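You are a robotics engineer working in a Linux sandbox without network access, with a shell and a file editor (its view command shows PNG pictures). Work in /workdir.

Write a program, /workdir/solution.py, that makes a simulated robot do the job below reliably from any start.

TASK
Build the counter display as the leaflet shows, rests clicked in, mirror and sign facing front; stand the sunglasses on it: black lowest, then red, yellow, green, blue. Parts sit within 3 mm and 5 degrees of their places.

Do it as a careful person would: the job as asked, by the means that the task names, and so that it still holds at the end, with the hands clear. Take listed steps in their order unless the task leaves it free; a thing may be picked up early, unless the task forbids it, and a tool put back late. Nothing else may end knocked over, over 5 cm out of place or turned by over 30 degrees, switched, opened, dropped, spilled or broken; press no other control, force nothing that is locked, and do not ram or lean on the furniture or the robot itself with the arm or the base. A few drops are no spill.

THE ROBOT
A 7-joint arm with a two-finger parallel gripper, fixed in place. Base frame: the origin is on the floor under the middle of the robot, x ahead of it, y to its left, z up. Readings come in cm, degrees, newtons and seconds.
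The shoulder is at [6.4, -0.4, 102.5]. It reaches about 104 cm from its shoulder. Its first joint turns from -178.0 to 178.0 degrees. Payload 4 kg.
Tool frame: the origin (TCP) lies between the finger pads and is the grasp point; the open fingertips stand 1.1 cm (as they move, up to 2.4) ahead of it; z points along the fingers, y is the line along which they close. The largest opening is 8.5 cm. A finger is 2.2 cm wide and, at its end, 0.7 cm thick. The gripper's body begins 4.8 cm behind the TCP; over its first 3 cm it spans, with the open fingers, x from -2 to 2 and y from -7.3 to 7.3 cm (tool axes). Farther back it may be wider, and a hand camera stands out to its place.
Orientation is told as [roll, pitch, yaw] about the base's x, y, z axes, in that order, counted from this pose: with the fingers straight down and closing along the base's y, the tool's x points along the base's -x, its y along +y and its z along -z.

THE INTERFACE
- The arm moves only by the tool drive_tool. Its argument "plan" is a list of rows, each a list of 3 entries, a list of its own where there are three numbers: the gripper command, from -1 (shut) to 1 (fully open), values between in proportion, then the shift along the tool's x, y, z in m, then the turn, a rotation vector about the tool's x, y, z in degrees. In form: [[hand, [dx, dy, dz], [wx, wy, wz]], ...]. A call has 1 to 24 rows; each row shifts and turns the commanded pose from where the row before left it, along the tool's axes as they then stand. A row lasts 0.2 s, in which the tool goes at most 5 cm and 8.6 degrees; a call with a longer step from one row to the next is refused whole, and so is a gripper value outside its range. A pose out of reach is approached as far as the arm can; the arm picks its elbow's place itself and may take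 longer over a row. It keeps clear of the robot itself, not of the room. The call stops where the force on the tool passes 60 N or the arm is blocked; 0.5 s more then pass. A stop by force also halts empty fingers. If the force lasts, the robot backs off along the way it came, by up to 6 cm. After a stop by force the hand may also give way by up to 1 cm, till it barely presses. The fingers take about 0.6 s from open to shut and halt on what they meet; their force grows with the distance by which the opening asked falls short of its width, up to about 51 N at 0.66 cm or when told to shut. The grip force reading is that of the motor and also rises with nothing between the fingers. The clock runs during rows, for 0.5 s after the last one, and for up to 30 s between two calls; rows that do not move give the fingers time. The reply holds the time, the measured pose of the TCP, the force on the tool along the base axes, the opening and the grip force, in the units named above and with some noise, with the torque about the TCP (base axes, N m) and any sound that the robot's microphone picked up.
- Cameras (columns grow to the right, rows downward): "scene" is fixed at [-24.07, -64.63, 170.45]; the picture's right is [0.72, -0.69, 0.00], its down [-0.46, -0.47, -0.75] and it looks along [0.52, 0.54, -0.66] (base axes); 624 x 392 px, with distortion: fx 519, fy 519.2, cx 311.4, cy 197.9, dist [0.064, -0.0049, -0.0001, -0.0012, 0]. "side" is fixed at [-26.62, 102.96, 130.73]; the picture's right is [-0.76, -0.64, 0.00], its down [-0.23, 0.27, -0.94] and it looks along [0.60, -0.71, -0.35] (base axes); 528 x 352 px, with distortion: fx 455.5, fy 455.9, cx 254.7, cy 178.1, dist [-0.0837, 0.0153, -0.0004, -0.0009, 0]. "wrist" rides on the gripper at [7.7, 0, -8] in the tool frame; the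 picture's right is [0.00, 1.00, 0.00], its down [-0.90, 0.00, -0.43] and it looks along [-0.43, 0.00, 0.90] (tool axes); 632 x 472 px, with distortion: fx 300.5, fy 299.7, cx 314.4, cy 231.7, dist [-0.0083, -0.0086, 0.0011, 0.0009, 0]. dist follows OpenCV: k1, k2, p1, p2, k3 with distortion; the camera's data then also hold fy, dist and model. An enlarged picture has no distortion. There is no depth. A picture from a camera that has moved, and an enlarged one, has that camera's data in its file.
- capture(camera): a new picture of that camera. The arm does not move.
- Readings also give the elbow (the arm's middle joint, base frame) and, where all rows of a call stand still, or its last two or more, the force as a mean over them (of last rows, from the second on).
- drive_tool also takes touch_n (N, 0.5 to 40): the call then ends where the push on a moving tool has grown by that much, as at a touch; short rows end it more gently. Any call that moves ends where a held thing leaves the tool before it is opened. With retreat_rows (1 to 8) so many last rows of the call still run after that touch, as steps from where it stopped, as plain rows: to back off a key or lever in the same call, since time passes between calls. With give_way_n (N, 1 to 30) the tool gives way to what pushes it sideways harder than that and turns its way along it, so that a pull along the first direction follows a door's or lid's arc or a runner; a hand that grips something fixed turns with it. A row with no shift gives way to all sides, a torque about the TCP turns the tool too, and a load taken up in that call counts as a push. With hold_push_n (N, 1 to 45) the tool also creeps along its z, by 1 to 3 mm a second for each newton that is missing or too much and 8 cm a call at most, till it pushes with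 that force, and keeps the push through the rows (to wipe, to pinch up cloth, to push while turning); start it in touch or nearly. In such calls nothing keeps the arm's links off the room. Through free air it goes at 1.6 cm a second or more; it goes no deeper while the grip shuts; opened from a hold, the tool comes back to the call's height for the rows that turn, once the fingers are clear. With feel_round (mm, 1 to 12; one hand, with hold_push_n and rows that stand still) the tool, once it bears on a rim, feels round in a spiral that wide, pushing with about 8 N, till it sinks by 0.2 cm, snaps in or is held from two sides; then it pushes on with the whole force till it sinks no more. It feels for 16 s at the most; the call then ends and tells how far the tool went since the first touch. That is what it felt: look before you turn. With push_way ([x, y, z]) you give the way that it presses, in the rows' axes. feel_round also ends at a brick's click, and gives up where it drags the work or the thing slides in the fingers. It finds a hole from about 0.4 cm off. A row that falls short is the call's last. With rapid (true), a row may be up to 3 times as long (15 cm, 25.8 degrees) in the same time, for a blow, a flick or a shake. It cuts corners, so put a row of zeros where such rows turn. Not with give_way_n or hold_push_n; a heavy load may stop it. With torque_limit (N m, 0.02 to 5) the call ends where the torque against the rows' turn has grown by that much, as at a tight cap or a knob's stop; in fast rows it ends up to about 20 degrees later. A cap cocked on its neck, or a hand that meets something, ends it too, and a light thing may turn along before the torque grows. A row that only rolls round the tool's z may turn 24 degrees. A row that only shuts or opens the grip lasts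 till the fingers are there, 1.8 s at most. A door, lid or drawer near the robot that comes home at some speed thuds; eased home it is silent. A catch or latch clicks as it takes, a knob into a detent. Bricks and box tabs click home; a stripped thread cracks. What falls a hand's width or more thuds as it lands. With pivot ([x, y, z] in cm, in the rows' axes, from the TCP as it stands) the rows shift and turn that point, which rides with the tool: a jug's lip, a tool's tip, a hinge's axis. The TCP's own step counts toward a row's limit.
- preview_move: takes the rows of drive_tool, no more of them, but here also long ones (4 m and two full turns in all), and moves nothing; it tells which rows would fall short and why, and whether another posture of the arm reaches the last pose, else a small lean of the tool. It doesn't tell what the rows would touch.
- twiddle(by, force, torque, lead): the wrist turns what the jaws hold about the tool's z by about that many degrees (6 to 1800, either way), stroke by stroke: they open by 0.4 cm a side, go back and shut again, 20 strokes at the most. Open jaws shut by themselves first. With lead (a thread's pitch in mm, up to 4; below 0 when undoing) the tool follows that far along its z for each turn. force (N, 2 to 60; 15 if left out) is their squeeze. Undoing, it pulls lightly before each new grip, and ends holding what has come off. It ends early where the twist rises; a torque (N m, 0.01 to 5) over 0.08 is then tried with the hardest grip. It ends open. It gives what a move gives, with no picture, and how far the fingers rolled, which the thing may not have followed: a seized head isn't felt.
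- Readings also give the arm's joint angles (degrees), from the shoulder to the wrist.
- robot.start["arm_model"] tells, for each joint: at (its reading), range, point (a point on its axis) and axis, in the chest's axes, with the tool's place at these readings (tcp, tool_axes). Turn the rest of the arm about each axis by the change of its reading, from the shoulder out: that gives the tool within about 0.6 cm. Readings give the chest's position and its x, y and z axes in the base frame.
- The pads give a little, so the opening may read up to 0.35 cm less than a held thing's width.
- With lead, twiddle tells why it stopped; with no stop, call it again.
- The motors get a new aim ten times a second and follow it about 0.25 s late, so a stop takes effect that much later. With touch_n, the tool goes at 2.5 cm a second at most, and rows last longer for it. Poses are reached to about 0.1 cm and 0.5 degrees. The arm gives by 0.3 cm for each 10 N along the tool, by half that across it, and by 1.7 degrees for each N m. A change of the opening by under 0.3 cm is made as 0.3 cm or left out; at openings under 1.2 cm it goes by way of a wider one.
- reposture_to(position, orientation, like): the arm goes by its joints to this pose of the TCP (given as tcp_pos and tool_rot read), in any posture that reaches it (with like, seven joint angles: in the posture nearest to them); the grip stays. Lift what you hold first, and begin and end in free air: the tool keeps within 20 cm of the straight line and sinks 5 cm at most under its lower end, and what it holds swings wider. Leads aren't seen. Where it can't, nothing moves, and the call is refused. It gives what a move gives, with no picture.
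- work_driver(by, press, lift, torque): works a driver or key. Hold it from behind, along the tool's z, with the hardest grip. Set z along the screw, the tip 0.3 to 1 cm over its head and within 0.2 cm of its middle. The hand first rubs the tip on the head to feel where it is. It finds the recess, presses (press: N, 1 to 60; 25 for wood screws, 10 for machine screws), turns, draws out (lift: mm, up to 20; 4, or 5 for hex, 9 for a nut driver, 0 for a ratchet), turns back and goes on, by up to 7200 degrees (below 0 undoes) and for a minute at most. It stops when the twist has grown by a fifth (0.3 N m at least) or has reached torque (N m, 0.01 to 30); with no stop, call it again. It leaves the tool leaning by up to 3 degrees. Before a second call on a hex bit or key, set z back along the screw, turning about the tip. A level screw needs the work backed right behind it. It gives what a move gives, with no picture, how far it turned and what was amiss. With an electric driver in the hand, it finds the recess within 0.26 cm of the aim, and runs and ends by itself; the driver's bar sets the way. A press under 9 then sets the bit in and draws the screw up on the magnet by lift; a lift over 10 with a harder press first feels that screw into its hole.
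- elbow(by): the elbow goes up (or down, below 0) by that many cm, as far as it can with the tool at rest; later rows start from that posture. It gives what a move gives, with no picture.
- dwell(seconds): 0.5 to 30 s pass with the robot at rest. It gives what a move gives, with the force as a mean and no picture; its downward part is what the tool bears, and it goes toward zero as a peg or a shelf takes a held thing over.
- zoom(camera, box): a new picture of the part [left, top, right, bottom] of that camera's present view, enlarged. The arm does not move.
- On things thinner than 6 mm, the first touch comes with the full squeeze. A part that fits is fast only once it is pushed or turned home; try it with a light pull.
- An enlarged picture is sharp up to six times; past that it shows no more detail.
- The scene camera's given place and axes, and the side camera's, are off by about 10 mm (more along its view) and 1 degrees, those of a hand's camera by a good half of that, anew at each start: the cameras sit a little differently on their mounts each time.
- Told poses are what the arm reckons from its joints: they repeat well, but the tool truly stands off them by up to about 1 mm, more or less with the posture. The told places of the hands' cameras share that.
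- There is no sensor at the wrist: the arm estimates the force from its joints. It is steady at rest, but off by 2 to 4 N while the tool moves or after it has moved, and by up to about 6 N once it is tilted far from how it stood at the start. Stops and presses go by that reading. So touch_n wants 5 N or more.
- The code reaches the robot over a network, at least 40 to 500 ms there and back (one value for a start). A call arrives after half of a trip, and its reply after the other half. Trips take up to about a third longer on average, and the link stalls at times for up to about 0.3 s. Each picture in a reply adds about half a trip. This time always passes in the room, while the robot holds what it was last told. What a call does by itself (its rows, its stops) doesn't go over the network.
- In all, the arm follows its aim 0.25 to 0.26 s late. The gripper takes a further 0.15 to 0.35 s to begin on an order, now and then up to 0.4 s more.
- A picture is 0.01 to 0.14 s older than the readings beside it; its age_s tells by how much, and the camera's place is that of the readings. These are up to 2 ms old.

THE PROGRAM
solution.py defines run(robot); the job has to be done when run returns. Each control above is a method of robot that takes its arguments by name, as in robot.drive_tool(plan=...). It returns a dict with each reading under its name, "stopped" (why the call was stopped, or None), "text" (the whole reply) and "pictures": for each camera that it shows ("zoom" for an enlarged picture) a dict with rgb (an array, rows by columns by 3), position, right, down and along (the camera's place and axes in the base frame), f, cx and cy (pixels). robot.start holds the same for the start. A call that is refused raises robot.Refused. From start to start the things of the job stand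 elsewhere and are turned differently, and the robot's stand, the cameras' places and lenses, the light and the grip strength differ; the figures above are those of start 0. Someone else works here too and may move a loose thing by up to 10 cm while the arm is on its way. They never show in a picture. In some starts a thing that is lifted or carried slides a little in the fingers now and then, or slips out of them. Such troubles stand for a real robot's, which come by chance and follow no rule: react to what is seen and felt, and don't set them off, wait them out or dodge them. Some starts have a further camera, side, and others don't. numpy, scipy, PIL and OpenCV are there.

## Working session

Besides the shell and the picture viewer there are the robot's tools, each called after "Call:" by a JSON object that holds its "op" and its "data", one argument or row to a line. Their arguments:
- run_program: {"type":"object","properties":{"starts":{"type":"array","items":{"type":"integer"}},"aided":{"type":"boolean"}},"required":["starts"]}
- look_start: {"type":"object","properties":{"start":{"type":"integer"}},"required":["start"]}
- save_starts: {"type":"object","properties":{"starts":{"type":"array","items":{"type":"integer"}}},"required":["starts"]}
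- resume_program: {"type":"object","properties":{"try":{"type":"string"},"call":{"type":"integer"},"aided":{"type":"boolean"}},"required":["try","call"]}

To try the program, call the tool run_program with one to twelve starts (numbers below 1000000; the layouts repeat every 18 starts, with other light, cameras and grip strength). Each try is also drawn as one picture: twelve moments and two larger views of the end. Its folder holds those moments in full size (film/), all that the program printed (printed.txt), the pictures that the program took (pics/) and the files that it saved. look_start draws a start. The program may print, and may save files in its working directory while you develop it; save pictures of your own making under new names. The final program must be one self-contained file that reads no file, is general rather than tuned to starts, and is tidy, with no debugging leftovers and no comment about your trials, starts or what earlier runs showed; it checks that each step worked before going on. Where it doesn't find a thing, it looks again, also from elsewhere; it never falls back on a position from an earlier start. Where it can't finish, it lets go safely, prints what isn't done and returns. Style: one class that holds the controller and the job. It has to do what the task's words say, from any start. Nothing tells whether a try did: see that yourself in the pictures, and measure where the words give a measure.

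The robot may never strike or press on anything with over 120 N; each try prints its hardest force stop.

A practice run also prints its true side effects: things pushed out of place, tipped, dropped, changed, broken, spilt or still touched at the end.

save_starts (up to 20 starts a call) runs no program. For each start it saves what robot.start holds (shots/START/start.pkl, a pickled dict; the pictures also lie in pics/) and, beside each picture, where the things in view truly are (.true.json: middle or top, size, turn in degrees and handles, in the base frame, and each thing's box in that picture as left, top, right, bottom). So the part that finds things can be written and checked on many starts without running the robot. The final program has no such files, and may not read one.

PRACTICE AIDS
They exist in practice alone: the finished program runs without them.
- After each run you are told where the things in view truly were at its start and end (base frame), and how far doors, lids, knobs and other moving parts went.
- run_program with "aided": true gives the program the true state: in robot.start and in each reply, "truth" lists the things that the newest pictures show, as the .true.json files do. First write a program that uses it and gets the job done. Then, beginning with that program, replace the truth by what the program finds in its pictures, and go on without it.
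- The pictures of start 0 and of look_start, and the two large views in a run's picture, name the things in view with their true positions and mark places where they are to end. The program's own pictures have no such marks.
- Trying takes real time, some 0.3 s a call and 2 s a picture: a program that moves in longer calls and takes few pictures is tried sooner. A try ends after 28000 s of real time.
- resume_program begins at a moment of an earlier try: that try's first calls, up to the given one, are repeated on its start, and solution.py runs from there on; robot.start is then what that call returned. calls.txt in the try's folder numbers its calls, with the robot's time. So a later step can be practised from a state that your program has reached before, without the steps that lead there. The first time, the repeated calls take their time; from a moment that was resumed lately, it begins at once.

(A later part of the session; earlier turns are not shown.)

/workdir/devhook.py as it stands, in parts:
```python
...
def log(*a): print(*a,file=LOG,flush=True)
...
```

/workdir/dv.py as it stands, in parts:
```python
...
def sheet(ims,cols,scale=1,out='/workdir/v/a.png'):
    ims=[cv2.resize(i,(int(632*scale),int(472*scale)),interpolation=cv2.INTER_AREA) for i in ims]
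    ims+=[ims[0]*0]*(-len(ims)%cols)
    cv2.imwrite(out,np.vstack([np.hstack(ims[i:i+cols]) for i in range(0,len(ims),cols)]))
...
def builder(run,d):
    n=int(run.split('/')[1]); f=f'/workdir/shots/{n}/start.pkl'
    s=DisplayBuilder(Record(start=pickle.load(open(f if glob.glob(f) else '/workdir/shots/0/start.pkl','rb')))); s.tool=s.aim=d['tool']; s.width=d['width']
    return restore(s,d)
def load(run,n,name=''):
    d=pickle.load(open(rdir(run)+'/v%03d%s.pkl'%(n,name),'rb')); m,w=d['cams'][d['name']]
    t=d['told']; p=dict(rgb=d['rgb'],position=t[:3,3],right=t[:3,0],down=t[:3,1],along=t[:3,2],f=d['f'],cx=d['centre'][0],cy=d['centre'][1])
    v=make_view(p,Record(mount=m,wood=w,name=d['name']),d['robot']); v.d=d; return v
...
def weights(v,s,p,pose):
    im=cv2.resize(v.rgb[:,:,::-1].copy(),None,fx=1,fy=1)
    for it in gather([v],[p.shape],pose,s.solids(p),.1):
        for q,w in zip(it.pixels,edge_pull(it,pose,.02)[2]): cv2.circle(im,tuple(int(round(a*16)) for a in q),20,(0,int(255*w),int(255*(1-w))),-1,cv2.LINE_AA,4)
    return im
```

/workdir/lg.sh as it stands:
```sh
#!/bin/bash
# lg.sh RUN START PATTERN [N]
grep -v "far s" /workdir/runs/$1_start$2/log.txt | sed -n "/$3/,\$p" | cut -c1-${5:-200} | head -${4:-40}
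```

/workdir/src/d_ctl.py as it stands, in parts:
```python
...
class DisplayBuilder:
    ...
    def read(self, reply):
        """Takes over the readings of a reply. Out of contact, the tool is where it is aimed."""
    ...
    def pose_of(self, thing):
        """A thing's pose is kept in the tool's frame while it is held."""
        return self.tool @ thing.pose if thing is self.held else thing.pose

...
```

Call:
{"op": "run_program", "data": {
  "starts": [18,20,22,24,25,27,28,29],
  "aided": true
}}

```text
start 18: the program ran to its end; ended at 1535 s after 860 calls; force stops 0; side effects: none; picture: runs/032_start18/film.png
truly, at the start (base frame, cm): stepped side middle [50.1, 21.2, 84.3], turned -90.0 degrees; stepped side middle [50.1, -6.2, 84.3], turned -90.0 degrees; display shelf middle [34.8, 35.5, 75.6], turned -90.0 degrees; black display sunglasses middle [53.1, -17.7, 77.3], turned -90.0 degrees; display shelf middle [40.8, 35.5, 75.6], turned -90.0 degrees; red display sunglasses middle [35.1, -17.7, 77.3], turned -90.0 degrees; display shelf middle [46.8, 35.5, 75.6], turned -90.0 degrees; yellow display sunglasses middle [59.1, -17.7, 77.3], turned -90.0 degrees; display shelf middle [52.8, 35.5, 75.6], turned -90.0 degrees; green display sunglasses middle [41.1, -17.7, 77.3], turned -90.0 degrees; display shelf middle [58.8, 35.5, 75.6], turned -90.0 degrees; blue display sunglasses middle [47.1, -17.7, 77.3], turned -90.0 degrees; display mirror middle [64.8, -21.0, 80.5], turned -90.0 degrees; name sign middle [64.8, 35.5, 76.7], turned -90.0 degrees; nose rest middle [35.3, -30.5, 77.6], turned -90.0 degrees; nose rest middle [41.3, -30.5, 77.6], turned -90.0 degrees
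truly, at the end (base frame, cm): stepped side middle [51.1, 17.8, 84.7], turned -93.0 degrees; stepped side middle [50.1, 1.4, 84.7], turned -93.0 degrees; display shelf middle [44.8, 9.9, 81.7], turned -93.0 degrees; black display sunglasses middle [53.2, -17.6, 77.3], turned -90.0 degrees; display shelf middle [40.0, 10.2, 78.9], turned -93.0 degrees; red display sunglasses middle [35.2, -17.6, 77.3], turned -90.0 degrees; display shelf middle [54.4, 9.4, 87.3], turned -93.0 degrees; yellow display sunglasses middle [59.2, -17.6, 77.3], turned -90.0 degrees; display shelf middle [49.7, 10.3, 81.4], turned -93.0 degrees; green display sunglasses middle [41.2, -17.6, 77.3], turned -90.0 degrees; display shelf middle [49.6, 9.5, 85.4], turned -93.0 degrees; blue display sunglasses middle [47.2, -17.6, 77.3], turned -90.0 degrees; display mirror middle [64.8, -20.9, 80.5], turned -90.0 degrees; name sign middle [64.8, 35.6, 76.7], turned -90.0 degrees; nose rest middle [35.3, -30.4, 77.6], turned -90.0 degrees; nose rest middle [41.3, -30.4, 77.6], turned -90.0 degrees
Not done: shelf 3, shelf 5, rest 1, rest 2, rest 3, rest 4, rest 5, sign 1, mirror 1, glasses 1, glasses 2, glasses 3, glasses 4, glasses 5
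notes ['SLIP shelf t140', 'thud t140', 'SLIP shelf t226', 'lost shelf t238', 'lost shelf t266', 'retry shelf t314', 'retry shelf t342', 'retry shelf t370', 'retry shelf t396', 'retry shelf t423', 'unseated shelf 2 False t457', 'unseated shelf 2 False t466', 'retry shelf t504', 'retry shelf t531'] real 5083

start 20: the program ran to its end; ended at 807 s after 592 calls; force stops 0; side effects: none; picture: runs/032_start20/film.png
truly, at the start (base frame, cm): stepped side middle [50.1, 16.2, 84.3], turned -90.0 degrees; stepped side middle [50.1, -11.2, 84.3], turned -90.0 degrees; display shelf middle [34.8, 30.5, 75.6], turned -90.0 degrees; black display sunglasses middle [53.1, -22.7, 77.3], turned -90.0 degrees; display shelf middle [40.8, 30.5, 75.6], turned -90.0 degrees; red display sunglasses middle [35.1, -22.7, 77.3], turned -90.0 degrees; display shelf middle [46.8, 30.5, 75.6], turned -90.0 degrees; yellow display sunglasses middle [59.1, -22.7, 77.3], turned -90.0 degrees; display shelf middle [52.8, 30.5, 75.6], turned -90.0 degrees; green display sunglasses middle [41.1, -22.7, 77.3], turned -90.0 degrees; display shelf middle [58.8, 30.5, 75.6], turned -90.0 degrees; blue display sunglasses middle [47.1, -22.7, 77.3], turned -90.0 degrees; display mirror middle [64.8, -26.0, 80.5], turned -90.0 degrees; name sign middle [64.8, 30.5, 76.7], turned -90.0 degrees; nose rest middle [35.3, -35.5, 77.6], turned -90.0 degrees; nose rest middle [41.3, -35.5, 77.6], turned -90.0 degrees
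truly, at the end (base frame, cm): stepped side middle [51.1, 10.7, 84.7], turned -90.0 degrees; stepped side middle [51.2, -5.7, 84.7], turned -90.0 degrees; display shelf middle [50.1, 2.5, 84.4], turned -90.0 degrees; black display sunglasses middle [40.2, 2.5, 81.4], turned -90.0 degrees; display shelf middle [45.4, 2.5, 81.6], turned -90.0 degrees; red display sunglasses middle [44.9, 2.4, 84.2], turned -89.0 degrees; display shelf middle [40.6, 2.5, 78.8], turned -90.0 degrees; yellow display sunglasses middle [49.7, 2.6, 87.0], turned -89.0 degrees; display shelf middle [55.0, 2.5, 87.2], turned -90.0 degrees; green display sunglasses middle [54.5, 2.5, 89.8], turned -89.0 degrees; display shelf middle [59.8, 2.5, 90.0], turned -90.0 degrees; blue display sunglasses middle [59.3, 2.5, 92.6], turned -89.0 degrees; display mirror middle [63.2, 2.5, 95.8], turned -90.0 degrees; name sign middle [37.1, 2.5, 77.1], turned -90.0 degrees; nose rest middle [40.5, 2.5, 80.8], turned -89.0 degrees; nose rest middle [45.3, 2.5, 83.6], turned -90.0 degrees
notes ['SLIP mirror t598'] real 1289

start 22: the program ran to its end; ended at 1081 s after 693 calls; force stops 0; side effects: none; picture: runs/032_start22/film.png
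truly, at the start (base frame, cm): stepped side middle [50.1, 26.2, 84.3], turned -90.0 degrees; stepped side middle [50.1, -1.2, 84.3], turned -90.0 degrees; display shelf middle [34.8, 40.5, 75.6], turned -90.0 degrees; black display sunglasses middle [53.1, -12.7, 77.3], turned -90.0 degrees; display shelf middle [40.8, 40.5, 75.6], turned -90.0 degrees; red display sunglasses middle [35.1, -12.7, 77.3], turned -90.0 degrees; display shelf middle [46.8, 40.5, 75.6], turned -90.0 degrees; yellow display sunglasses middle [59.1, -12.7, 77.3], turned -90.0 degrees; display shelf middle [52.8, 40.5, 75.6], turned -90.0 degrees; green display sunglasses middle [41.1, -12.7, 77.3], turned -90.0 degrees; display shelf middle [58.8, 40.5, 75.6], turned -90.0 degrees; blue display sunglasses middle [47.1, -12.7, 77.3], turned -90.0 degrees; display mirror middle [64.8, -16.0, 80.5], turned -90.0 degrees; name sign middle [64.8, 40.5, 76.7], turned -90.0 degrees; nose rest middle [35.3, -25.5, 77.6], turned -90.0 degrees; nose rest middle [41.3, -25.5, 77.6], turned -90.0 degrees
truly, at the end (base frame, cm): stepped side middle [51.2, 20.7, 84.7], turned -91.0 degrees; stepped side middle [51.1, 4.3, 84.7], turned -91.0 degrees; display shelf middle [45.4, 12.6, 81.6], turned -90.0 degrees; black display sunglasses middle [40.1, 12.7, 81.4], turned -90.0 degrees; display shelf middle [40.6, 12.6, 78.8], turned -90.0 degrees; red display sunglasses middle [45.0, 12.6, 84.2], turned -90.0 degrees; display shelf middle [50.1, 12.5, 84.4], turned -91.0 degrees; yellow display sunglasses middle [49.7, 12.6, 87.0], turned -90.0 degrees; display shelf middle [55.0, 12.5, 87.2], turned -91.0 degrees; green display sunglasses middle [54.5, 12.5, 89.8], turned -90.0 degrees; display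 shelf middle [59.7, 12.4, 90.0], turned -90.0 degrees; blue display sunglasses middle [59.2, 12.5, 92.6], turned -90.0 degrees; display mirror middle [63.2, 12.4, 95.8], turned -90.0 degrees; name sign middle [37.1, 12.6, 77.1], turned -90.0 degrees; nose rest middle [40.5, 12.6, 80.8], turned -90.0 degrees; nose rest middle [45.3, 12.6, 83.6], turned -90.0 degrees
notes ['nopick rest t308', 'retry rest t558', 'retry rest t574', 'nopick glasses t994', 'nopick glasses t1022', 'unseated sign 0 False t1075'] real 1736

start 24: the program ran to its end; ended at 689 s after 517 calls; force stops 0; side effects: none; picture: runs/032_start24/film.png
truly, at the start (base frame, cm): stepped side middle [60.1, 36.2, 84.3], turned -90.0 degrees; stepped side middle [60.1, 8.8, 84.3], turned -90.0 degrees; display shelf middle [44.8, 50.5, 75.6], turned -90.0 degrees; black display sunglasses middle [63.1, -2.7, 77.3], turned -90.0 degrees; display shelf middle [50.8, 50.5, 75.6], turned -90.0 degrees; red display sunglasses middle [45.1, -2.7, 77.3], turned -90.0 degrees; display shelf middle [56.8, 50.5, 75.6], turned -90.0 degrees; yellow display sunglasses middle [69.1, -2.7, 77.3], turned -90.0 degrees; display shelf middle [62.8, 50.5, 75.6], turned -90.0 degrees; green display sunglasses middle [51.1, -2.7, 77.3], turned -90.0 degrees; display shelf middle [68.8, 50.5, 75.6], turned -90.0 degrees; blue display sunglasses middle [57.1, -2.7, 77.3], turned -90.0 degrees; display mirror middle [74.8, -6.0, 80.5], turned -90.0 degrees; name sign middle [74.8, 50.5, 76.7], turned -90.0 degrees; nose rest middle [45.3, -15.5, 77.6], turned -90.0 degrees; nose rest middle [51.3, -15.5, 77.6], turned -90.0 degrees
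truly, at the end (base frame, cm): stepped side middle [60.9, 30.6, 84.7], turned -90.0 degrees; stepped side middle [61.0, 14.2, 84.7], turned -90.0 degrees; display shelf middle [55.2, 22.4, 81.6], turned -90.0 degrees; black display sunglasses middle [49.9, 22.2, 81.4], turned -90.0 degrees; display shelf middle [50.4, 22.4, 78.8], turned -90.0 degrees; red display sunglasses middle [54.7, 22.3, 84.2], turned -90.0 degrees; display shelf middle [60.0, 22.4, 84.4], turned -90.0 degrees; yellow display sunglasses middle [59.6, 22.3, 87.0], turned -90.0 degrees; display shelf middle [64.8, 22.4, 87.2], turned -90.0 degrees; green display sunglasses middle [64.3, 22.3, 89.8], turned -89.0 degrees; display shelf middle [69.6, 22.4, 90.0], turned -90.0 degrees; blue display sunglasses middle [69.2, 22.4, 92.6], turned -89.0 degrees; display mirror middle [73.0, 22.4, 95.8], turned -90.0 degrees; name sign middle [46.9, 22.3, 77.1], turned -90.0 degrees; nose rest middle [50.3, 22.4, 80.8], turned -90.0 degrees; nose rest middle [55.1, 22.4, 83.6], turned -89.0 degrees
notes [] real 1202

start 25: the program ran to its end; ended at 1040 s after 410 calls; force stops 0; side effects: cd rest on the floor; picture: runs/032_start25/film.png
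truly, at the start (base frame, cm): stepped side middle [45.1, 31.2, 84.3], turned -90.0 degrees; stepped side middle [45.1, 3.8, 84.3], turned -90.0 degrees; display shelf middle [29.5, 47.7, 75.6], turned 89.0 degrees; black display sunglasses middle [48.1, -7.7, 77.3], turned -90.0 degrees; display shelf middle [35.8, 45.5, 75.6], turned -90.0 degrees; red display sunglasses middle [30.1, -7.7, 77.3], turned -90.0 degrees; display shelf middle [41.8, 45.5, 75.6], turned -90.0 degrees; yellow display sunglasses middle [54.1, -7.7, 77.3], turned -90.0 degrees; display shelf middle [49.0, 47.6, 75.6], turned -93.0 degrees; green display sunglasses middle [36.1, -7.7, 77.3], turned -90.0 degrees; display shelf middle [54.9, 46.0, 75.6], turned -89.0 degrees; blue display sunglasses middle [42.1, -7.7, 77.3], turned -90.0 degrees; display mirror middle [59.8, -11.0, 80.5], turned -90.0 degrees; name sign middle [59.8, 45.5, 76.7], turned -90.0 degrees; nose rest middle [30.3, -20.5, 77.6], turned -90.0 degrees; nose rest middle [36.3, -20.5, 77.6], turned -90.0 degrees
truly, at the end (base frame, cm): stepped side middle [48.6, 14.4, 84.7], turned -89.0 degrees; stepped side middle [48.8, -2.0, 84.7], turned -89.0 degrees; display shelf middle [42.9, 6.2, 81.6], turned -89.0 degrees; black display sunglasses middle [48.3, -16.0, 77.3], turned -89.0 degrees; display shelf middle [22.4, -5.9, 5.3], turned 78.0 degrees; red display sunglasses middle [30.3, -16.2, 77.3], turned -89.0 degrees; display shelf middle [47.7, 6.2, 84.4], turned -90.0 degrees; yellow display sunglasses middle [54.3, -15.9, 77.3], turned -89.0 degrees; display shelf middle [52.5, 6.3, 87.2], turned -90.0 degrees; green display sunglasses middle [36.3, -16.1, 77.3], turned -89.0 degrees; display shelf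 middle [57.3, 6.3, 90.0], turned -90.0 degrees; blue display sunglasses middle [42.3, -16.0, 77.3], turned -89.0 degrees; display mirror middle [59.9, -19.0, 80.5], turned -89.0 degrees; name sign middle [59.4, 37.4, 76.7], turned -89.0 degrees; nose rest middle [11.2, -19.8, 1.0], turned -75.0 degrees; nose rest middle [36.5, -28.8, 77.6], turned -89.0 degrees
Not done: rest 1, rest 2, rest 3, rest 4, rest 5, sign 1, mirror 1, glasses 1, glasses 2, glasses 3, glasses 4, glasses 5
notes ['retry rest t362', 'retry rest t388', 'retry rest t419', 'retry rest t447', 'retry rest t480', 'retry rest t507', 'SLIP rest t515', 'thud t517', 'lost glasses glasses glasses t527', 'lost glasses glasses glasses glasses glasses t574', 'nomove rest 0 t574', 'lost glasses glasses glasses glasses t637', 'nopick rest t667', 'lost glasses glasses t703'] real 2086

start 27: the program ran to its end; ended at 805 s after 557 calls; force stops 0; side effects: none; picture: runs/032_start27/film.png
truly, at the start (base frame, cm): stepped side middle [60.1, 26.2, 84.3], turned -90.0 degrees; stepped side middle [60.1, -1.2, 84.3], turned -90.0 degrees; display shelf middle [44.8, 40.5, 75.6], turned -90.0 degrees; black display sunglasses middle [63.1, -12.7, 77.3], turned -90.0 degrees; display shelf middle [50.8, 40.5, 75.6], turned -90.0 degrees; red display sunglasses middle [45.1, -12.7, 77.3], turned -90.0 degrees; display shelf middle [56.0, 38.1, 75.6], turned -87.0 degrees; yellow display sunglasses middle [69.1, -12.7, 77.3], turned -90.0 degrees; display shelf middle [62.8, 40.5, 75.6], turned -90.0 degrees; green display sunglasses middle [51.1, -12.7, 77.3], turned -90.0 degrees; display shelf middle [68.8, 40.5, 75.6], turned -90.0 degrees; blue display sunglasses middle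 [57.1, -12.7, 77.3], turned -90.0 degrees; display mirror middle [74.8, -16.0, 80.5], turned -90.0 degrees; name sign middle [74.8, 40.5, 76.7], turned -90.0 degrees; nose rest middle [45.3, -25.5, 77.6], turned -90.0 degrees; nose rest middle [51.3, -25.5, 77.6], turned -90.0 degrees
truly, at the end (base frame, cm): stepped side middle [61.2, 20.8, 84.7], turned -90.0 degrees; stepped side middle [61.2, 4.3, 84.7], turned -90.0 degrees; display shelf middle [50.6, 12.6, 78.8], turned -90.0 degrees; black display sunglasses middle [50.1, 12.4, 81.4], turned -90.0 degrees; display shelf middle [69.8, 12.5, 90.0], turned -90.0 degrees; red display sunglasses middle [54.9, 12.5, 84.2], turned -89.0 degrees; display shelf middle [65.0, 12.5, 87.2], turned -90.0 degrees; yellow display sunglasses middle [59.8, 12.5, 87.0], turned -90.0 degrees; display shelf middle [55.3, 12.6, 81.6], turned -90.0 degrees; green display sunglasses middle [64.5, 12.5, 89.8], turned -90.0 degrees; display shelf middle [60.2, 12.6, 84.4], turned -90.0 degrees; blue display sunglasses middle [69.3, 12.5, 92.6], turned -89.0 degrees; display mirror middle [73.2, 12.5, 95.8], turned -90.0 degrees; name sign middle [47.1, 12.6, 77.1], turned -90.0 degrees; nose rest middle [50.5, 12.6, 80.8], turned -89.0 degrees; nose rest middle [55.2, 12.6, 83.6], turned -90.0 degrees
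notes [] real 1278

start 28: the program ran to its end; ended at 774 s after 509 calls; force stops 0; side effects: none; picture: runs/032_start28/film.png
truly, at the start (base frame, cm): stepped side middle [55.1, 26.2, 84.3], turned -90.0 degrees; stepped side middle [55.1, -1.2, 84.3], turned -90.0 degrees; display shelf middle [38.7, 34.7, 75.6], turned 86.0 degrees; black display sunglasses middle [58.1, -12.7, 77.3], turned -90.0 degrees; display shelf middle [45.8, 40.5, 75.6], turned -90.0 degrees; red display sunglasses middle [40.1, -12.7, 77.3], turned -90.0 degrees; display shelf middle [51.8, 40.5, 75.6], turned -90.0 degrees; yellow display sunglasses middle [64.1, -12.7, 77.3], turned -90.0 degrees; display shelf middle [57.8, 40.5, 75.6], turned -90.0 degrees; green display sunglasses middle [46.1, -12.7, 77.3], turned -90.0 degrees; display shelf middle [63.8, 40.5, 75.6], turned -90.0 degrees; blue display sunglasses middle [52.1, -12.7, 77.3], turned -90.0 degrees; display mirror middle [69.8, -16.0, 80.5], turned -90.0 degrees; name sign middle [69.8, 40.5, 76.7], turned -90.0 degrees; nose rest middle [40.3, -25.5, 77.6], turned -90.0 degrees; nose rest middle [46.3, -25.5, 77.6], turned -90.0 degrees
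truly, at the end (base frame, cm): stepped side middle [56.2, 20.7, 84.7], turned -90.0 degrees; stepped side middle [56.2, 4.3, 84.7], turned -90.0 degrees; display shelf middle [60.0, 12.6, 87.2], turned -90.0 degrees; black display sunglasses middle [58.2, -12.7, 77.3], turned -90.0 degrees; display shelf middle [45.6, 12.6, 78.8], turned -90.0 degrees; red display sunglasses middle [40.2, -12.7, 77.3], turned -90.0 degrees; display shelf middle [50.4, 12.6, 81.6], turned -90.0 degrees; yellow display sunglasses middle [64.2, -12.7, 77.3], turned -90.0 degrees; display shelf middle [55.2, 12.6, 84.4], turned -90.0 degrees; green display sunglasses middle [46.2, -12.7, 77.3], turned -90.0 degrees; display shelf middle [64.8, 12.6, 90.0], turned -90.0 degrees; blue display sunglasses middle [52.2, -12.7, 77.3], turned -90.0 degrees; display mirror middle [68.2, 12.5, 95.8], turned -90.0 degrees; name sign middle [42.1, 12.5, 77.1], turned -90.0 degrees; nose rest middle [45.5, 12.6, 80.8], turned -90.0 degrees; nose rest middle [50.3, 12.6, 83.6], turned -89.0 degrees
Not done: glasses 1, glasses 2, glasses 3, glasses 4, glasses 5
notes ['lost glasses t56', 'nopick glasses t574', 'nopick glasses t588', 'nopick glasses t605', 'nopick glasses t624', 'nopick glasses t641', 'nopick glasses t660', 'nopick glasses t678', 'nopick glasses t698', 'nopick glasses t715', 'nopick glasses t733', 'nopick glasses t750', 'nopick glasses t770'] real 1146

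start 29: the program ran to its end; ended at 869 s after 552 calls; force stops 0; side effects: none; picture: runs/032_start29/film.png
truly, at the start (base frame, cm): stepped side middle [50.1, 16.2, 84.3], turned -90.0 degrees; stepped side middle [50.1, -11.2, 84.3], turned -90.0 degrees; display shelf middle [34.8, 30.5, 75.6], turned -90.0 degrees; black display sunglasses middle [53.1, -22.7, 77.3], turned -90.0 degrees; display shelf middle [40.8, 30.5, 75.6], turned -90.0 degrees; red display sunglasses middle [35.1, -22.7, 77.3], turned -90.0 degrees; display shelf middle [46.8, 30.5, 75.6], turned -90.0 degrees; yellow display sunglasses middle [59.1, -22.7, 77.3], turned -90.0 degrees; display shelf middle [52.8, 30.5, 75.6], turned -90.0 degrees; green display sunglasses middle [41.1, -22.7, 77.3], turned -90.0 degrees; display shelf middle [58.2, 36.5, 75.6], turned 91.0 degrees; blue display sunglasses middle [47.1, -22.7, 77.3], turned -90.0 degrees; display mirror middle [64.8, -26.0, 80.5], turned -90.0 degrees; name sign middle [64.8, 30.5, 76.7], turned -90.0 degrees; nose rest middle [37.5, -37.4, 75.9], turned -71.0 degrees; nose rest middle [41.3, -35.5, 77.6], turned -90.0 degrees
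truly, at the end (base frame, cm): stepped side middle [51.2, 10.7, 84.7], turned -90.0 degrees; stepped side middle [51.2, -5.7, 84.7], turned -90.0 degrees; display shelf middle [50.3, 2.5, 84.4], turned -90.0 degrees; black display sunglasses middle [40.2, 2.3, 81.4], turned -89.0 degrees; display shelf middle [45.4, 2.5, 81.6], turned -90.0 degrees; red display sunglasses middle [44.9, 2.5, 84.2], turned -90.0 degrees; display shelf middle [40.7, 2.5, 78.8], turned -90.0 degrees; yellow display sunglasses middle [49.8, 2.5, 87.0], turned -90.0 degrees; display shelf middle [55.0, 2.5, 87.2], turned -90.0 degrees; green display sunglasses middle [54.6, 2.4, 89.8], turned -89.0 degrees; display shelf middle [59.8, 2.5, 90.0], turned -90.0 degrees; blue display sunglasses middle [59.4, 2.5, 92.6], turned -89.0 degrees; display mirror middle [63.3, 2.5, 95.8], turned -90.0 degrees; name sign middle [37.2, 2.5, 77.1], turned -90.0 degrees; nose rest middle [59.7, 2.5, 92.0], turned -90.0 degrees; nose rest middle [40.6, 2.5, 80.8], turned -90.0 degrees
notes ['nopick rest t469'] real 1372
```

```bash
cd /workdir; ./lg.sh 032 25 "MOVE t[0-9]* c[0-9]* shelf 4" 60 175
```

```text
MOVE t265 c164 shelf 4 from [9.56 28.49 0.08 | -0.1 -0.1 0.5] grip 3.0 [0.   0.   0.15] dir [ 0.  0. -1.] cam [0. 1. 0.] tilts 0 0 cost 0.3 
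   v36 t275 c167 q [ 38  62 -16  45  15  74  41] w 4.64
   seen shelf True 0.72/0.68 0.72/0.68 245 [-0.05 0.01 -0.02 | -0.0 0.0 179.9] TRUE[ 0.12 -0.05 -0.06] y-89 t0
   v37 t278 c169 q [ 38  66 -15  47  15  68  40] w 4.64
   seen shelf True 0.71/0.68 0.71/0.67 197 [-0.07 0.00 0.02 | 0.0 -0.0 179.8] TRUE[ 0.12 -0.06 -0.05] y-89 t0
   picked True w 3.0 F [ 0.9  0.4 -3.4]
   v38 t286 c173 q [  9  34 -18  78  11  69  62] w 3.0
   disp True 0.75 754 [-0.08 0.01 -0.01 | 0.0 0.0 0.0] TRUE[ 0.07 -0.04  0.02] y-90 t0 TRUE[ 0.06 -0.01  0.03] y-90 t0
   held True 0.80/0.77 0.80/0.77 439 [-0.07 0.01 0.00 | 0.3 0.1 0.2] slid [-0.07 0.01 0.00 | 0.3 0.1 0.2] TRUE[ 0.07 -0.05 -0.05] y-89 t0
   v39 t289 c177 q [  9  35 -18  80  11  66  61] w 3.0
   disp True 0.78 743 [-0.02 -0.01 -0.01 | 0.0 0.0 -0.0] TRUE[ 0.08 -0.03  0.02] y-90 t0 TRUE[0.12 0.   0.04] y-90 t0
   held True 0.80/0.77 0.80/0.77 454 [-0.02 -0.01 -0.02 | -0.0 -0.1 -0.0] slid [-0.01 -0.02 -0.03 | -0.0 -0.1 -0.0] TRUE[ 0.08 -0.02 -0.04] y-90 t0
   lowered left 0.03 F [-1.1 -0.7  1.1] lat [ 0.01 -0.  ]
   v40 t300 c185 q [  9  33 -18  77  10  71  62] w 3.92
   disp True 0.75 948 [0.01 0.02 0.00 | 0.0 0.0 -0.1] TRUE[ 0.16 -0.05  0.02] y-90 t0 TRUE[ 0.12 -0.01  0.03] y-90 t0
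   seated True 0.78/0.75 615 [0.01 -0.00 0.01 | 0.1 -0.4 -0.1] TRUE[ 0.08 -0.02 -0.03] y-90 t0
MOVE t300 c187 rest 0 from [-14.96 -37.97 0.90 | 0.0 -0.1 -0.1] grip 1.2 [-0.72  0.    0.85] dir [ 0.  0. -1.] cam [-1.  0.  0.] tilts 0 0 cost 0.0 
   v41 t312 c190 q [ -14   22   35  129  -22   35 -115] w 2.84
   seen rest True 0.71/0.62 255 [-0.00 -0.05 0.00 | -0.0 -0.1 0.1] TRUE[-0.02 -0.01  0.09] y-90 t0
   picked True w 1.2 F [ 0.9 -0.5 -2. ]
   v42 t334 c199 q [  3  26 -37 122  25  39 122] w 1.2
   disp True 0.79 892 [0.10 -0.06 0.04 | 0.0 0.0 -0.1] TRUE[ 0.09 -0.01 -0.03] y-90 t0
   held True 0.52/0.46 0.54/0.46 53 [0.02 -0.01 0.01 | -0.0 -0.3 0.0] slid [0.02 -0.01 0.09 | -0.0 -1.6 0.0] TRUE[0.02 0.04 0.01] y-90 t0
   v43 t337 c203 q [  5  28 -35 123  28  36 121] w 1.2
   disp True 0.81 767 [-0.03 0.00 0.04 | 0.0 0.0 0.0] TRUE[ 0.11 -0.   -0.08] y-90 t0
   held True 0.14/0.06 0.41/0.16 60 [-0.00 0.04 1.74 | 0.8 -2.8 0.3] slid [-0.84 -0.08 0.25 | -0.5 14.7 -1.5] TRUE[ 0.13 -0.03 -1.7 ] y-90 t0
   ! t342.3 [34.81, 17.52, 82.25] [-2.3, -3.5, 22.0] w 1.2 ['heard: snap']
   lowered left 1.40 F [ -1.8  -1.3 -26.2] lat [0.02 0.09]
   v44 t364 c213 q [  4  33 -36 121  28  38 120] w 1.2
   disp True 0.81 591 [-0.12 0.03 0.01 | 0.0 0.0 0.2] TRUE[ 0.03  0.09 -0.09] y-90 t0
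   held True 0.03/0.00 0.49/0.31 28 [0.12 0.00 0.02 | 0.0 0.8 -0.0] slid [0.12 0.00 0.02 | 0.0 0.8 -0.0] TRUE[-0.24  0.01 -1.38] y-90 t0
   lowered left 1.40 F [ -2.8  -3.  -17.8] lat [0.12 0.06]
   v45 t392 c224 q [  3  30 -38 122  29  39 119] w 1.2
   disp True 0.41 888 [-0.06 0.02 -0.00 | 0.0 0.0 0.2] TRUE[-0.12 -0.1   1.41] y-90 t1
   held True 0.28/0.21 0.59/0.58 38 [-0.30 0.05 -0.75 | 0.4 -10.6 -0.0] slid [-0.38 -0.08 -0.58 | 0.3 -12.3 -1.3] TRUE[ 0.45 -0.13 -0.58] y-90 t0
   v46 t396 c228 q [ -2  38 -41 112  23  51 128] w 1.2
   disp True 0.48 742 [0.21 0.01 0.00 | 0.0 0.0 0.0] TRUE[-0.13 -0.11  0.61] y-90 t10
   held True 0.65/0.50 0.68/0.53 50 [-0.05 0.00 -0.00 | -0.0 -0.2 0.0] slid [-0.05 -0.00 -0.03 | -0.0 -0.3 0.0] TRUE[ 0.39 -0.05 -0.75] y-90 t10
   lowered left 0.78 F [13.8 -3.7  6.8] lat [-0.01 -0.03]
   v47 t424 c240 q [ -2  39 -42 111  24  52 127] w 1.2
   disp True 0.49 718 [0.17 0.08 0.01 | 0.0 0.0 0.5] TRUE[-0.1  -0.01  0.6 ] y-89 t8
   held True 0.62/0.48 0.66/0.51 50 [0.02 -0.00 -0.05 | -0.0 -0.7 0.0] slid [0.02 -0.00 -0.05 | -0.0 -0.7 0.0] TRUE[ 0.41 -0.06 -0.62] y-90 t8
   lowered left 0.77 F [ 2.  -5.2  8.4] lat [-0.01 -0.03]
   v48 t453 c252 q [ 15  31 -15 111   3  51 149] w 1.2
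   disp False 0.24 993 [0.00 0.00 0.00 | 0.0 0.0 -0.0] TRUE[ 0.1  -0.11  2.3 ] y-89 t8
   held True 0.68/0.52 0.66/0.40 43 [0.03 -0.00 -0.00 | 0.0 0.0 0.0] slid [0.05 -0.00 -0.03 | 0.0 0.2 -0.0] TRUE[ 0.34 -0.1  -0.58] y-90 t8
   v49 t456 c256 q [ 16  33 -15 111   4  49 149] w 1.2
   disp True 0.43 736 [0.35 0.08 0.02 | 0.0 0.0 0.8] TRUE[-0.24 -0.04  0.78] y-89 t8
   held True 0.72/0.59 0.73/0.62 50 [-0.01 0.00 -0.00 | -0.0 -0.1 0.0] slid [0.00 -0.00 -0.04 | -0.0 -0.1 0.0] TRUE[ 0.34 -0.05 -0.68] y-89 t8
   lowered left 0.72 F [ 1.3 -4.8  9. ] lat [0.04 0.03]
   v50 t483 c267 q [ 14  34 -18 110   6  49 148] w 1.2
   disp True 0.42 728 [0.40 0.10 0.02 | 0.0 0.0 1.2] TRUE[-0.14  0.04  0.66] y-87 t8
   held True 0.70/0.58 0.71/0.60 50 [0.03 -0.00 -0.00 | -0.0 0.0 0.0] slid [0.04 -0.00 -0.03 | -0.0 0.1 0.0] TRUE[ 0.32 -0.06 -0.63] y-87 t8
   lowered left 0.71 F [ 0.6 -1.4  8.2] lat [0.05 0.06]
   ! t514.9 [34.12, 0.68, 84.79] [1.9, -2.1, -2.1] w 0.0 ['heard: pop', 'stopped in row 24: the held thing left the tool; the commanded pose is now ']
   ! t516.7 [34.12, 0.63, 84.8] [1.8, -1.0, -2.3] w 3.0 ['heard: thud, thud, thud']
   v51 t520 c281 q [ -4   7  41 118 -21  73  55] w 3.0
   v52 t525 c283 q [ 75  10  -8 135  29  66 -97] w 3.0
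   v53 t527 c285 q [ 49  10  -3 120  21  72 -62] w 3.0
  stock not rest False 0.15/0.13 64 [-0.21 -0.27 0.01 | 1.1 -2.0 -0.3] 
```

View /workdir/runs/032_start25/film.png

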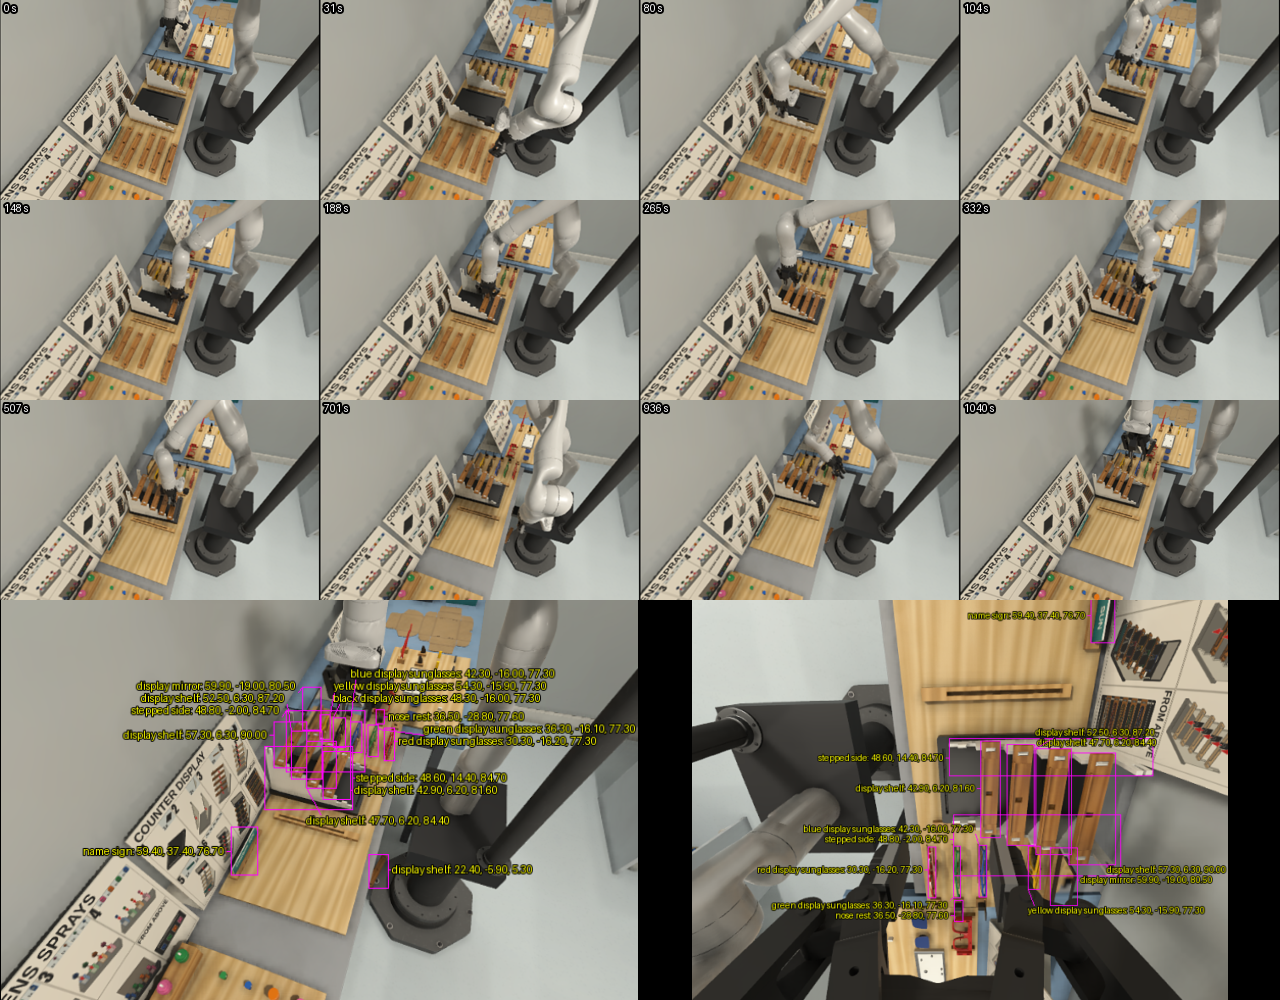

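```bash
cd /workdir && ls runs/032_start25/v04[23]* && cat > t.py <<'E'
exec(open('/workdir/dv.py').read())
ims=[]
for n,name in [(42,''),(43,''),(43,'scene')]:
    v=load('032/25',n,name); s=builder('032/25',v.d); ims+= [v.rgb[:,:,::-1].copy(), weights(v,s,s.held,s.pose_of(s.held))]
sheet(ims[0::2]+ims[1::2],3,.8)
E
python3 t.py; grep -A3 "v4[23] " runs/032_start25/log.txt | cut -c1-100 | grep far
```

```text
runs/032_start25/v042.pkl
runs/032_start25/v042scene.pkl
runs/032_start25/v042side.pkl
runs/032_start25/v043.pkl
runs/032_start25/v043scene.pkl
runs/032_start25/v043side.pkl
   far scene 0.80 1282 [-0.04 -0.11 -0.08]
   far side 0.69 1679 [-0.06 -0.08 -0.07]
   far scene 0.79 1226 [-0.02 -0.12 -0.09]
   far side 0.69 1534 [-0.04 -0.12 -0.06]
```

View /workdir/v/a.png

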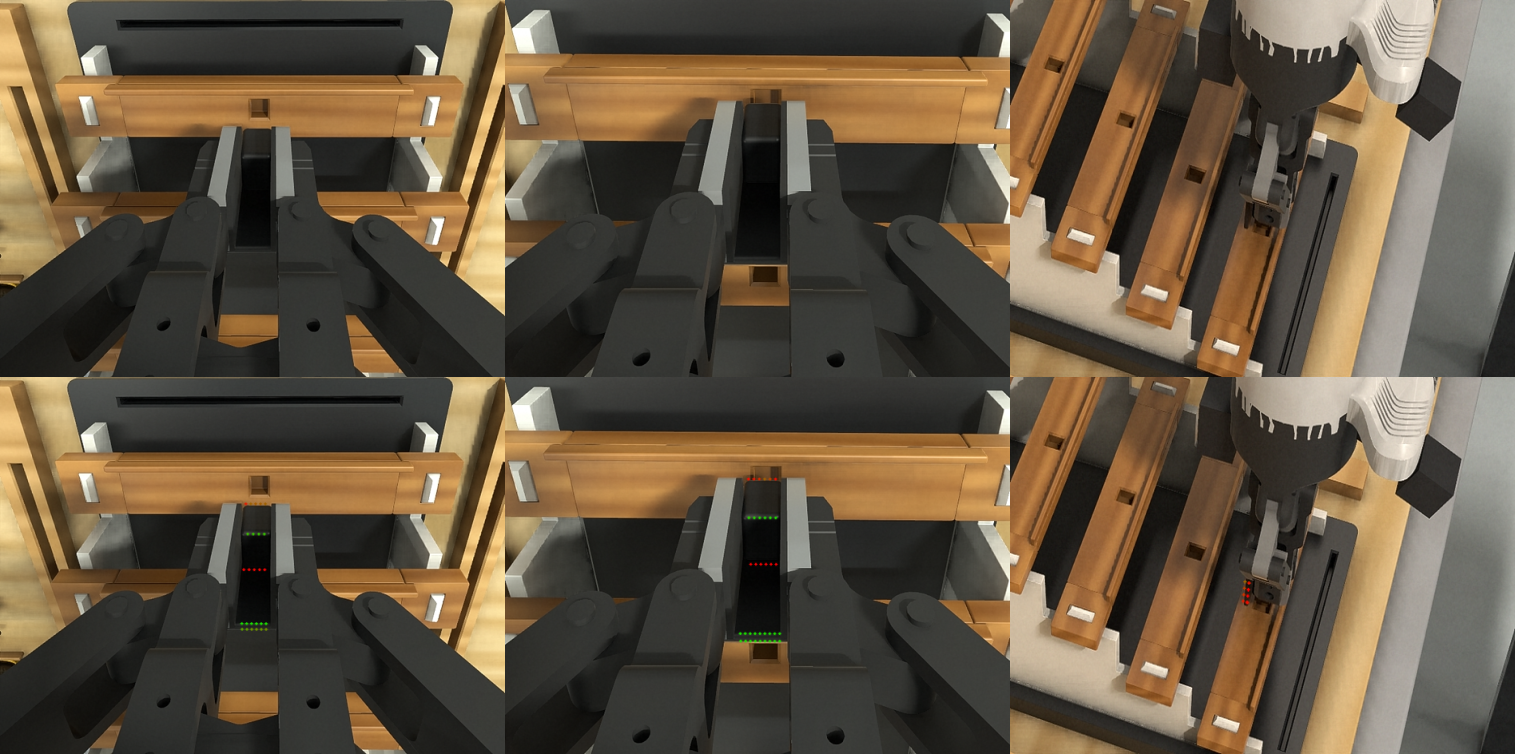

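```bash
cd /workdir && cat > hs.py <<'E'
import re,sys,glob,numpy as np
for f in sorted(sum([glob.glob('runs/%s_start*/log.txt'%r) for r in sys.argv[1:]],[])):
    name=''
    for l in open(f):
        if l.startswith('MOVE'): name=' '.join(l.split()[3:5])
        if l.startswith('   v'): v=l.split()[0]
        if l.startswith('   held'):
            a=re.findall(r'\[([^\]]*)\]',l); d=np.array(a[0].replace('|','').split(),float)
            if 'False' in l or np.abs(d[:3]).max()>.33 or np.abs(d[3:]).max()>3.5: print(f[5:16],name,v,l[8:].split(' slid')[0],l[l.find('TRUE'):-1] if 'TRUE' in l else '')
E
python3 hs.py 029 032 | cut -c1-170 | head -50
```

```text
029_start13 sign 0 v82 True 0.45/0.29 0.79/0.72 215 [0.13 -0.22 -0.20 | -6.3 -0.4 0.2] TRUE[-0.09 -0.14 -0.  ] y-89 t6
029_start13 glasses 3 v102 True 0.55/0.43 0.62/0.50 482 [0.29 -0.14 -0.16 | -3.7 -0.6 -1.5] TRUE[-0.36 -0.02 -0.04] y-90 t5
029_start8/ shelf 4 v42 False 0.08/0.03 0.08/0.05 645 [0.00 0.00 0.00 | 0.0 0.0 -0.0] TRUE[-4.74 -0.02 -6.06] y-90 t0
032_start18 shelf 2 v46 True 0.43/0.31 0.59/0.50 469 [-0.03 0.05 -0.35 | 5.6 -0.1 0.2] TRUE[-0.06  0.    0.44] y-90 t8
032_start18 shelf 2 v47 True 0.54/0.43 0.74/0.58 446 [0.05 0.01 0.44 | 1.5 -0.1 -0.0] TRUE[-0.1   0.   -0.04] y-90 t1
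032_start18 shelf 2 v52 True 0.42/0.31 0.67/0.55 445 [0.01 0.01 -0.10 | 6.2 -0.0 -0.4] TRUE[-0.09  0.04  0.15] y-90 t7
032_start18 shelf 2 v60 True 0.44/0.34 0.75/0.70 466 [-0.02 0.01 0.02 | 6.6 -0.0 -0.1] TRUE[-0.07  0.02  0.06] y-90 t6
032_start18 shelf 2 v61 True 0.45/0.32 0.81/0.80 436 [0.01 0.06 0.02 | 6.7 -0.0 -0.1] TRUE[-0.13  0.04 -0.03] y-91 t7
032_start18 shelf 2 v63 True 0.42/0.31 0.79/0.77 447 [-0.02 -0.01 -0.08 | 6.9 -0.0 -0.1] TRUE[-0.11  0.09  0.04] y-91 t7
032_start18 shelf 2 v64 True 0.45/0.34 0.81/0.79 429 [0.01 0.06 0.05 | 6.5 0.1 0.1] TRUE[-0.1   0.08  0.05] y-90 t6
032_start18 shelf 2 v66 True 0.43/0.32 0.61/0.51 447 [-0.02 0.00 -0.24 | 4.9 0.0 0.0] TRUE[-0.08  0.07  0.32] y-91 t6
032_start18 shelf 2 v74 True 0.46/0.37 0.79/0.77 454 [-0.01 0.07 0.06 | 6.4 -0.0 -0.1] TRUE[-0.09  0.04  0.02] y-92 t6
032_start18 shelf 2 v75 True 0.45/0.30 0.79/0.78 438 [0.01 0.01 -0.02 | 6.8 0.2 0.1] TRUE[-0.1   0.05  0.  ] y-93 t7
032_start18 shelf 2 v77 True 0.46/0.33 0.80/0.78 448 [-0.01 0.10 0.01 | 6.5 -0.0 -0.2] TRUE[-0.09  0.01  0.04] y-93 t6
032_start18 shelf 2 v78 True 0.47/0.36 0.81/0.79 428 [0.02 0.00 -0.00 | 6.7 -0.1 -0.0] TRUE[-0.08  0.14  0.01] y-93 t7
032_start18 shelf 2 v80 True 0.46/0.31 0.69/0.58 450 [0.00 0.08 0.05 | 6.4 -0.1 -0.2] TRUE[-0.06  0.07  0.02] y-94 t6
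032_start18 shelf 2 v81 True 0.45/0.33 0.77/0.77 432 [0.03 0.03 -0.01 | 6.2 0.3 0.5] TRUE[-0.09  0.13  0.08] y-92 t13
032_start18 shelf 2 v96 True 0.45/0.35 0.80/0.79 469 [0.02 0.07 0.01 | 5.6 -0.1 -0.1] TRUE[0.   0.09 0.04] y-93 t5
032_start18 shelf 2 v97 True 0.39/0.36 0.79/0.77 489 [0.01 0.00 0.03 | 6.8 -0.0 0.3] TRUE[0.01 0.09 0.03] y-94 t7
032_start18 shelf 2 v99 True 0.39/0.32 0.76/0.63 529 [0.00 0.04 0.06 | 6.5 -0.0 -0.2] TRUE[ 0.03  0.11 -0.01] y-93 t6
032_start18 shelf 2 v100 True 0.38/0.35 0.76/0.68 496 [-0.00 0.04 0.03 | 6.6 0.0 -0.2] TRUE[-0.05  0.11 -0.06] y-93 t6
032_start18 shelf 2 v102 True 0.22/0.13 0.26/0.18 542 [0.01 0.04 0.06 | 6.1 -0.0 0.4] TRUE[-0.05  0.11 -0.05] y-92 t6
032_start18 shelf 2 v103 True 0.22/0.20 0.45/0.38 466 [-0.01 0.04 0.04 | 6.8 -0.4 -0.2] TRUE[-0.    0.07 -0.08] y-95 t9
032_start20 rest 2 v50 True 0.15/0.06 0.39/0.14 115 [0.19 -0.14 0.28 | -0.9 -7.8 0.3] 
032_start20 rest 2 v51 True 0.39/0.28 0.53/0.45 129 [-0.10 0.00 -0.09 | 0.2 5.9 0.1] 
032_start20 rest 4 v67 True 0.71/0.65 0.77/0.66 140 [-0.32 -0.02 0.22 | -0.0 4.9 0.1] 
032_start20 mirror 0 v84 True 0.42/0.08 0.72/0.70 359 [0.06 -0.15 -0.74 | -0.1 -0.1 -0.2] TRUE[-0.09  0.02 -0.06] y-90 t1
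032_start22 rest 0 v47 False 0.21/0.14 0.20/0.17 78 [0.00 -0.00 0.00 | 0.0 0.0 -0.0] TRUE[ 0.13  0.12 -0.05] y-88 t1
032_start22 rest 4 v67 False 0.15/0.09 0.51/0.28 159 [0.00 0.00 0.00 | -0.0 0.0 0.0] 
032_start22 rest 4 v68 False 0.17/0.08 0.55/0.31 188 [0.00 0.00 0.00 | -0.0 0.0 0.0] 
032_start22 rest 4 v69 False 0.16/0.07 0.51/0.30 191 [0.00 0.00 0.00 | -0.0 0.0 0.0] 
032_start22 rest 4 v70 False 0.16/0.10 0.48/0.28 163 [0.00 0.00 0.00 | -0.0 0.0 0.0] 
032_start22 rest 4 v71 False 0.17/0.07 0.52/0.32 189 [0.00 0.00 0.00 | -0.0 0.0 0.0] 
032_start22 rest 4 v72 False 0.16/0.08 0.51/0.29 198 [0.00 0.00 0.00 | -0.0 0.0 0.0] 
032_start22 rest 4 v81 False 0.14/0.05 0.44/0.18 180 [-0.00 -0.00 0.00 | -0.0 0.0 0.0] 
032_start22 rest 4 v82 False 0.14/0.04 0.45/0.18 179 [-0.00 -0.00 0.00 | -0.0 0.0 0.0] 
032_start22 rest 4 v83 True 0.13/0.05 0.44/0.19 145 [-0.36 0.06 -0.76 | 0.0 -2.1 0.4] 
032_start22 mirror 0 v97 True 0.68/0.59 0.75/0.73 330 [0.06 0.38 -0.01 | 0.0 -0.1 0.0] TRUE[ 0.03 -0.08 -0.01] y-90 t0
032_start22 glasses 2 v109 True 0.51/0.33 0.61/0.41 544 [0.09 0.21 -0.40 | -0.8 -0.5 0.0] TRUE[-0.13  0.1  -0.03] y-90 t3
032_start24 sign 0 v62 True 0.67/0.52 0.77/0.72 289 [-0.11 -0.06 -0.05 | -4.0 0.4 0.1] TRUE[ 0.08 -0.03 -0.08] y-90 t4
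032_start25 rest 0 v43 True 0.14/0.06 0.41/0.16 60 [-0.00 0.04 1.74 | 0.8 -2.8 0.3] TRUE[ 0.13 -0.03 -1.7 ] y-90 t0
032_start25 rest 0 v45 True 0.28/0.21 0.59/0.58 38 [-0.30 0.05 -0.75 | 0.4 -10.6 -0.0] TRUE[ 0.45 -0.13 -0.58] y-90 t0
032_start27 rest 0 v43 False 0.14/0.09 0.47/0.22 155 [-0.00 0.00 0.00 | -0.0 0.0 -0.0] TRUE[-0.15  0.11 -0.07] y-89 t1
```

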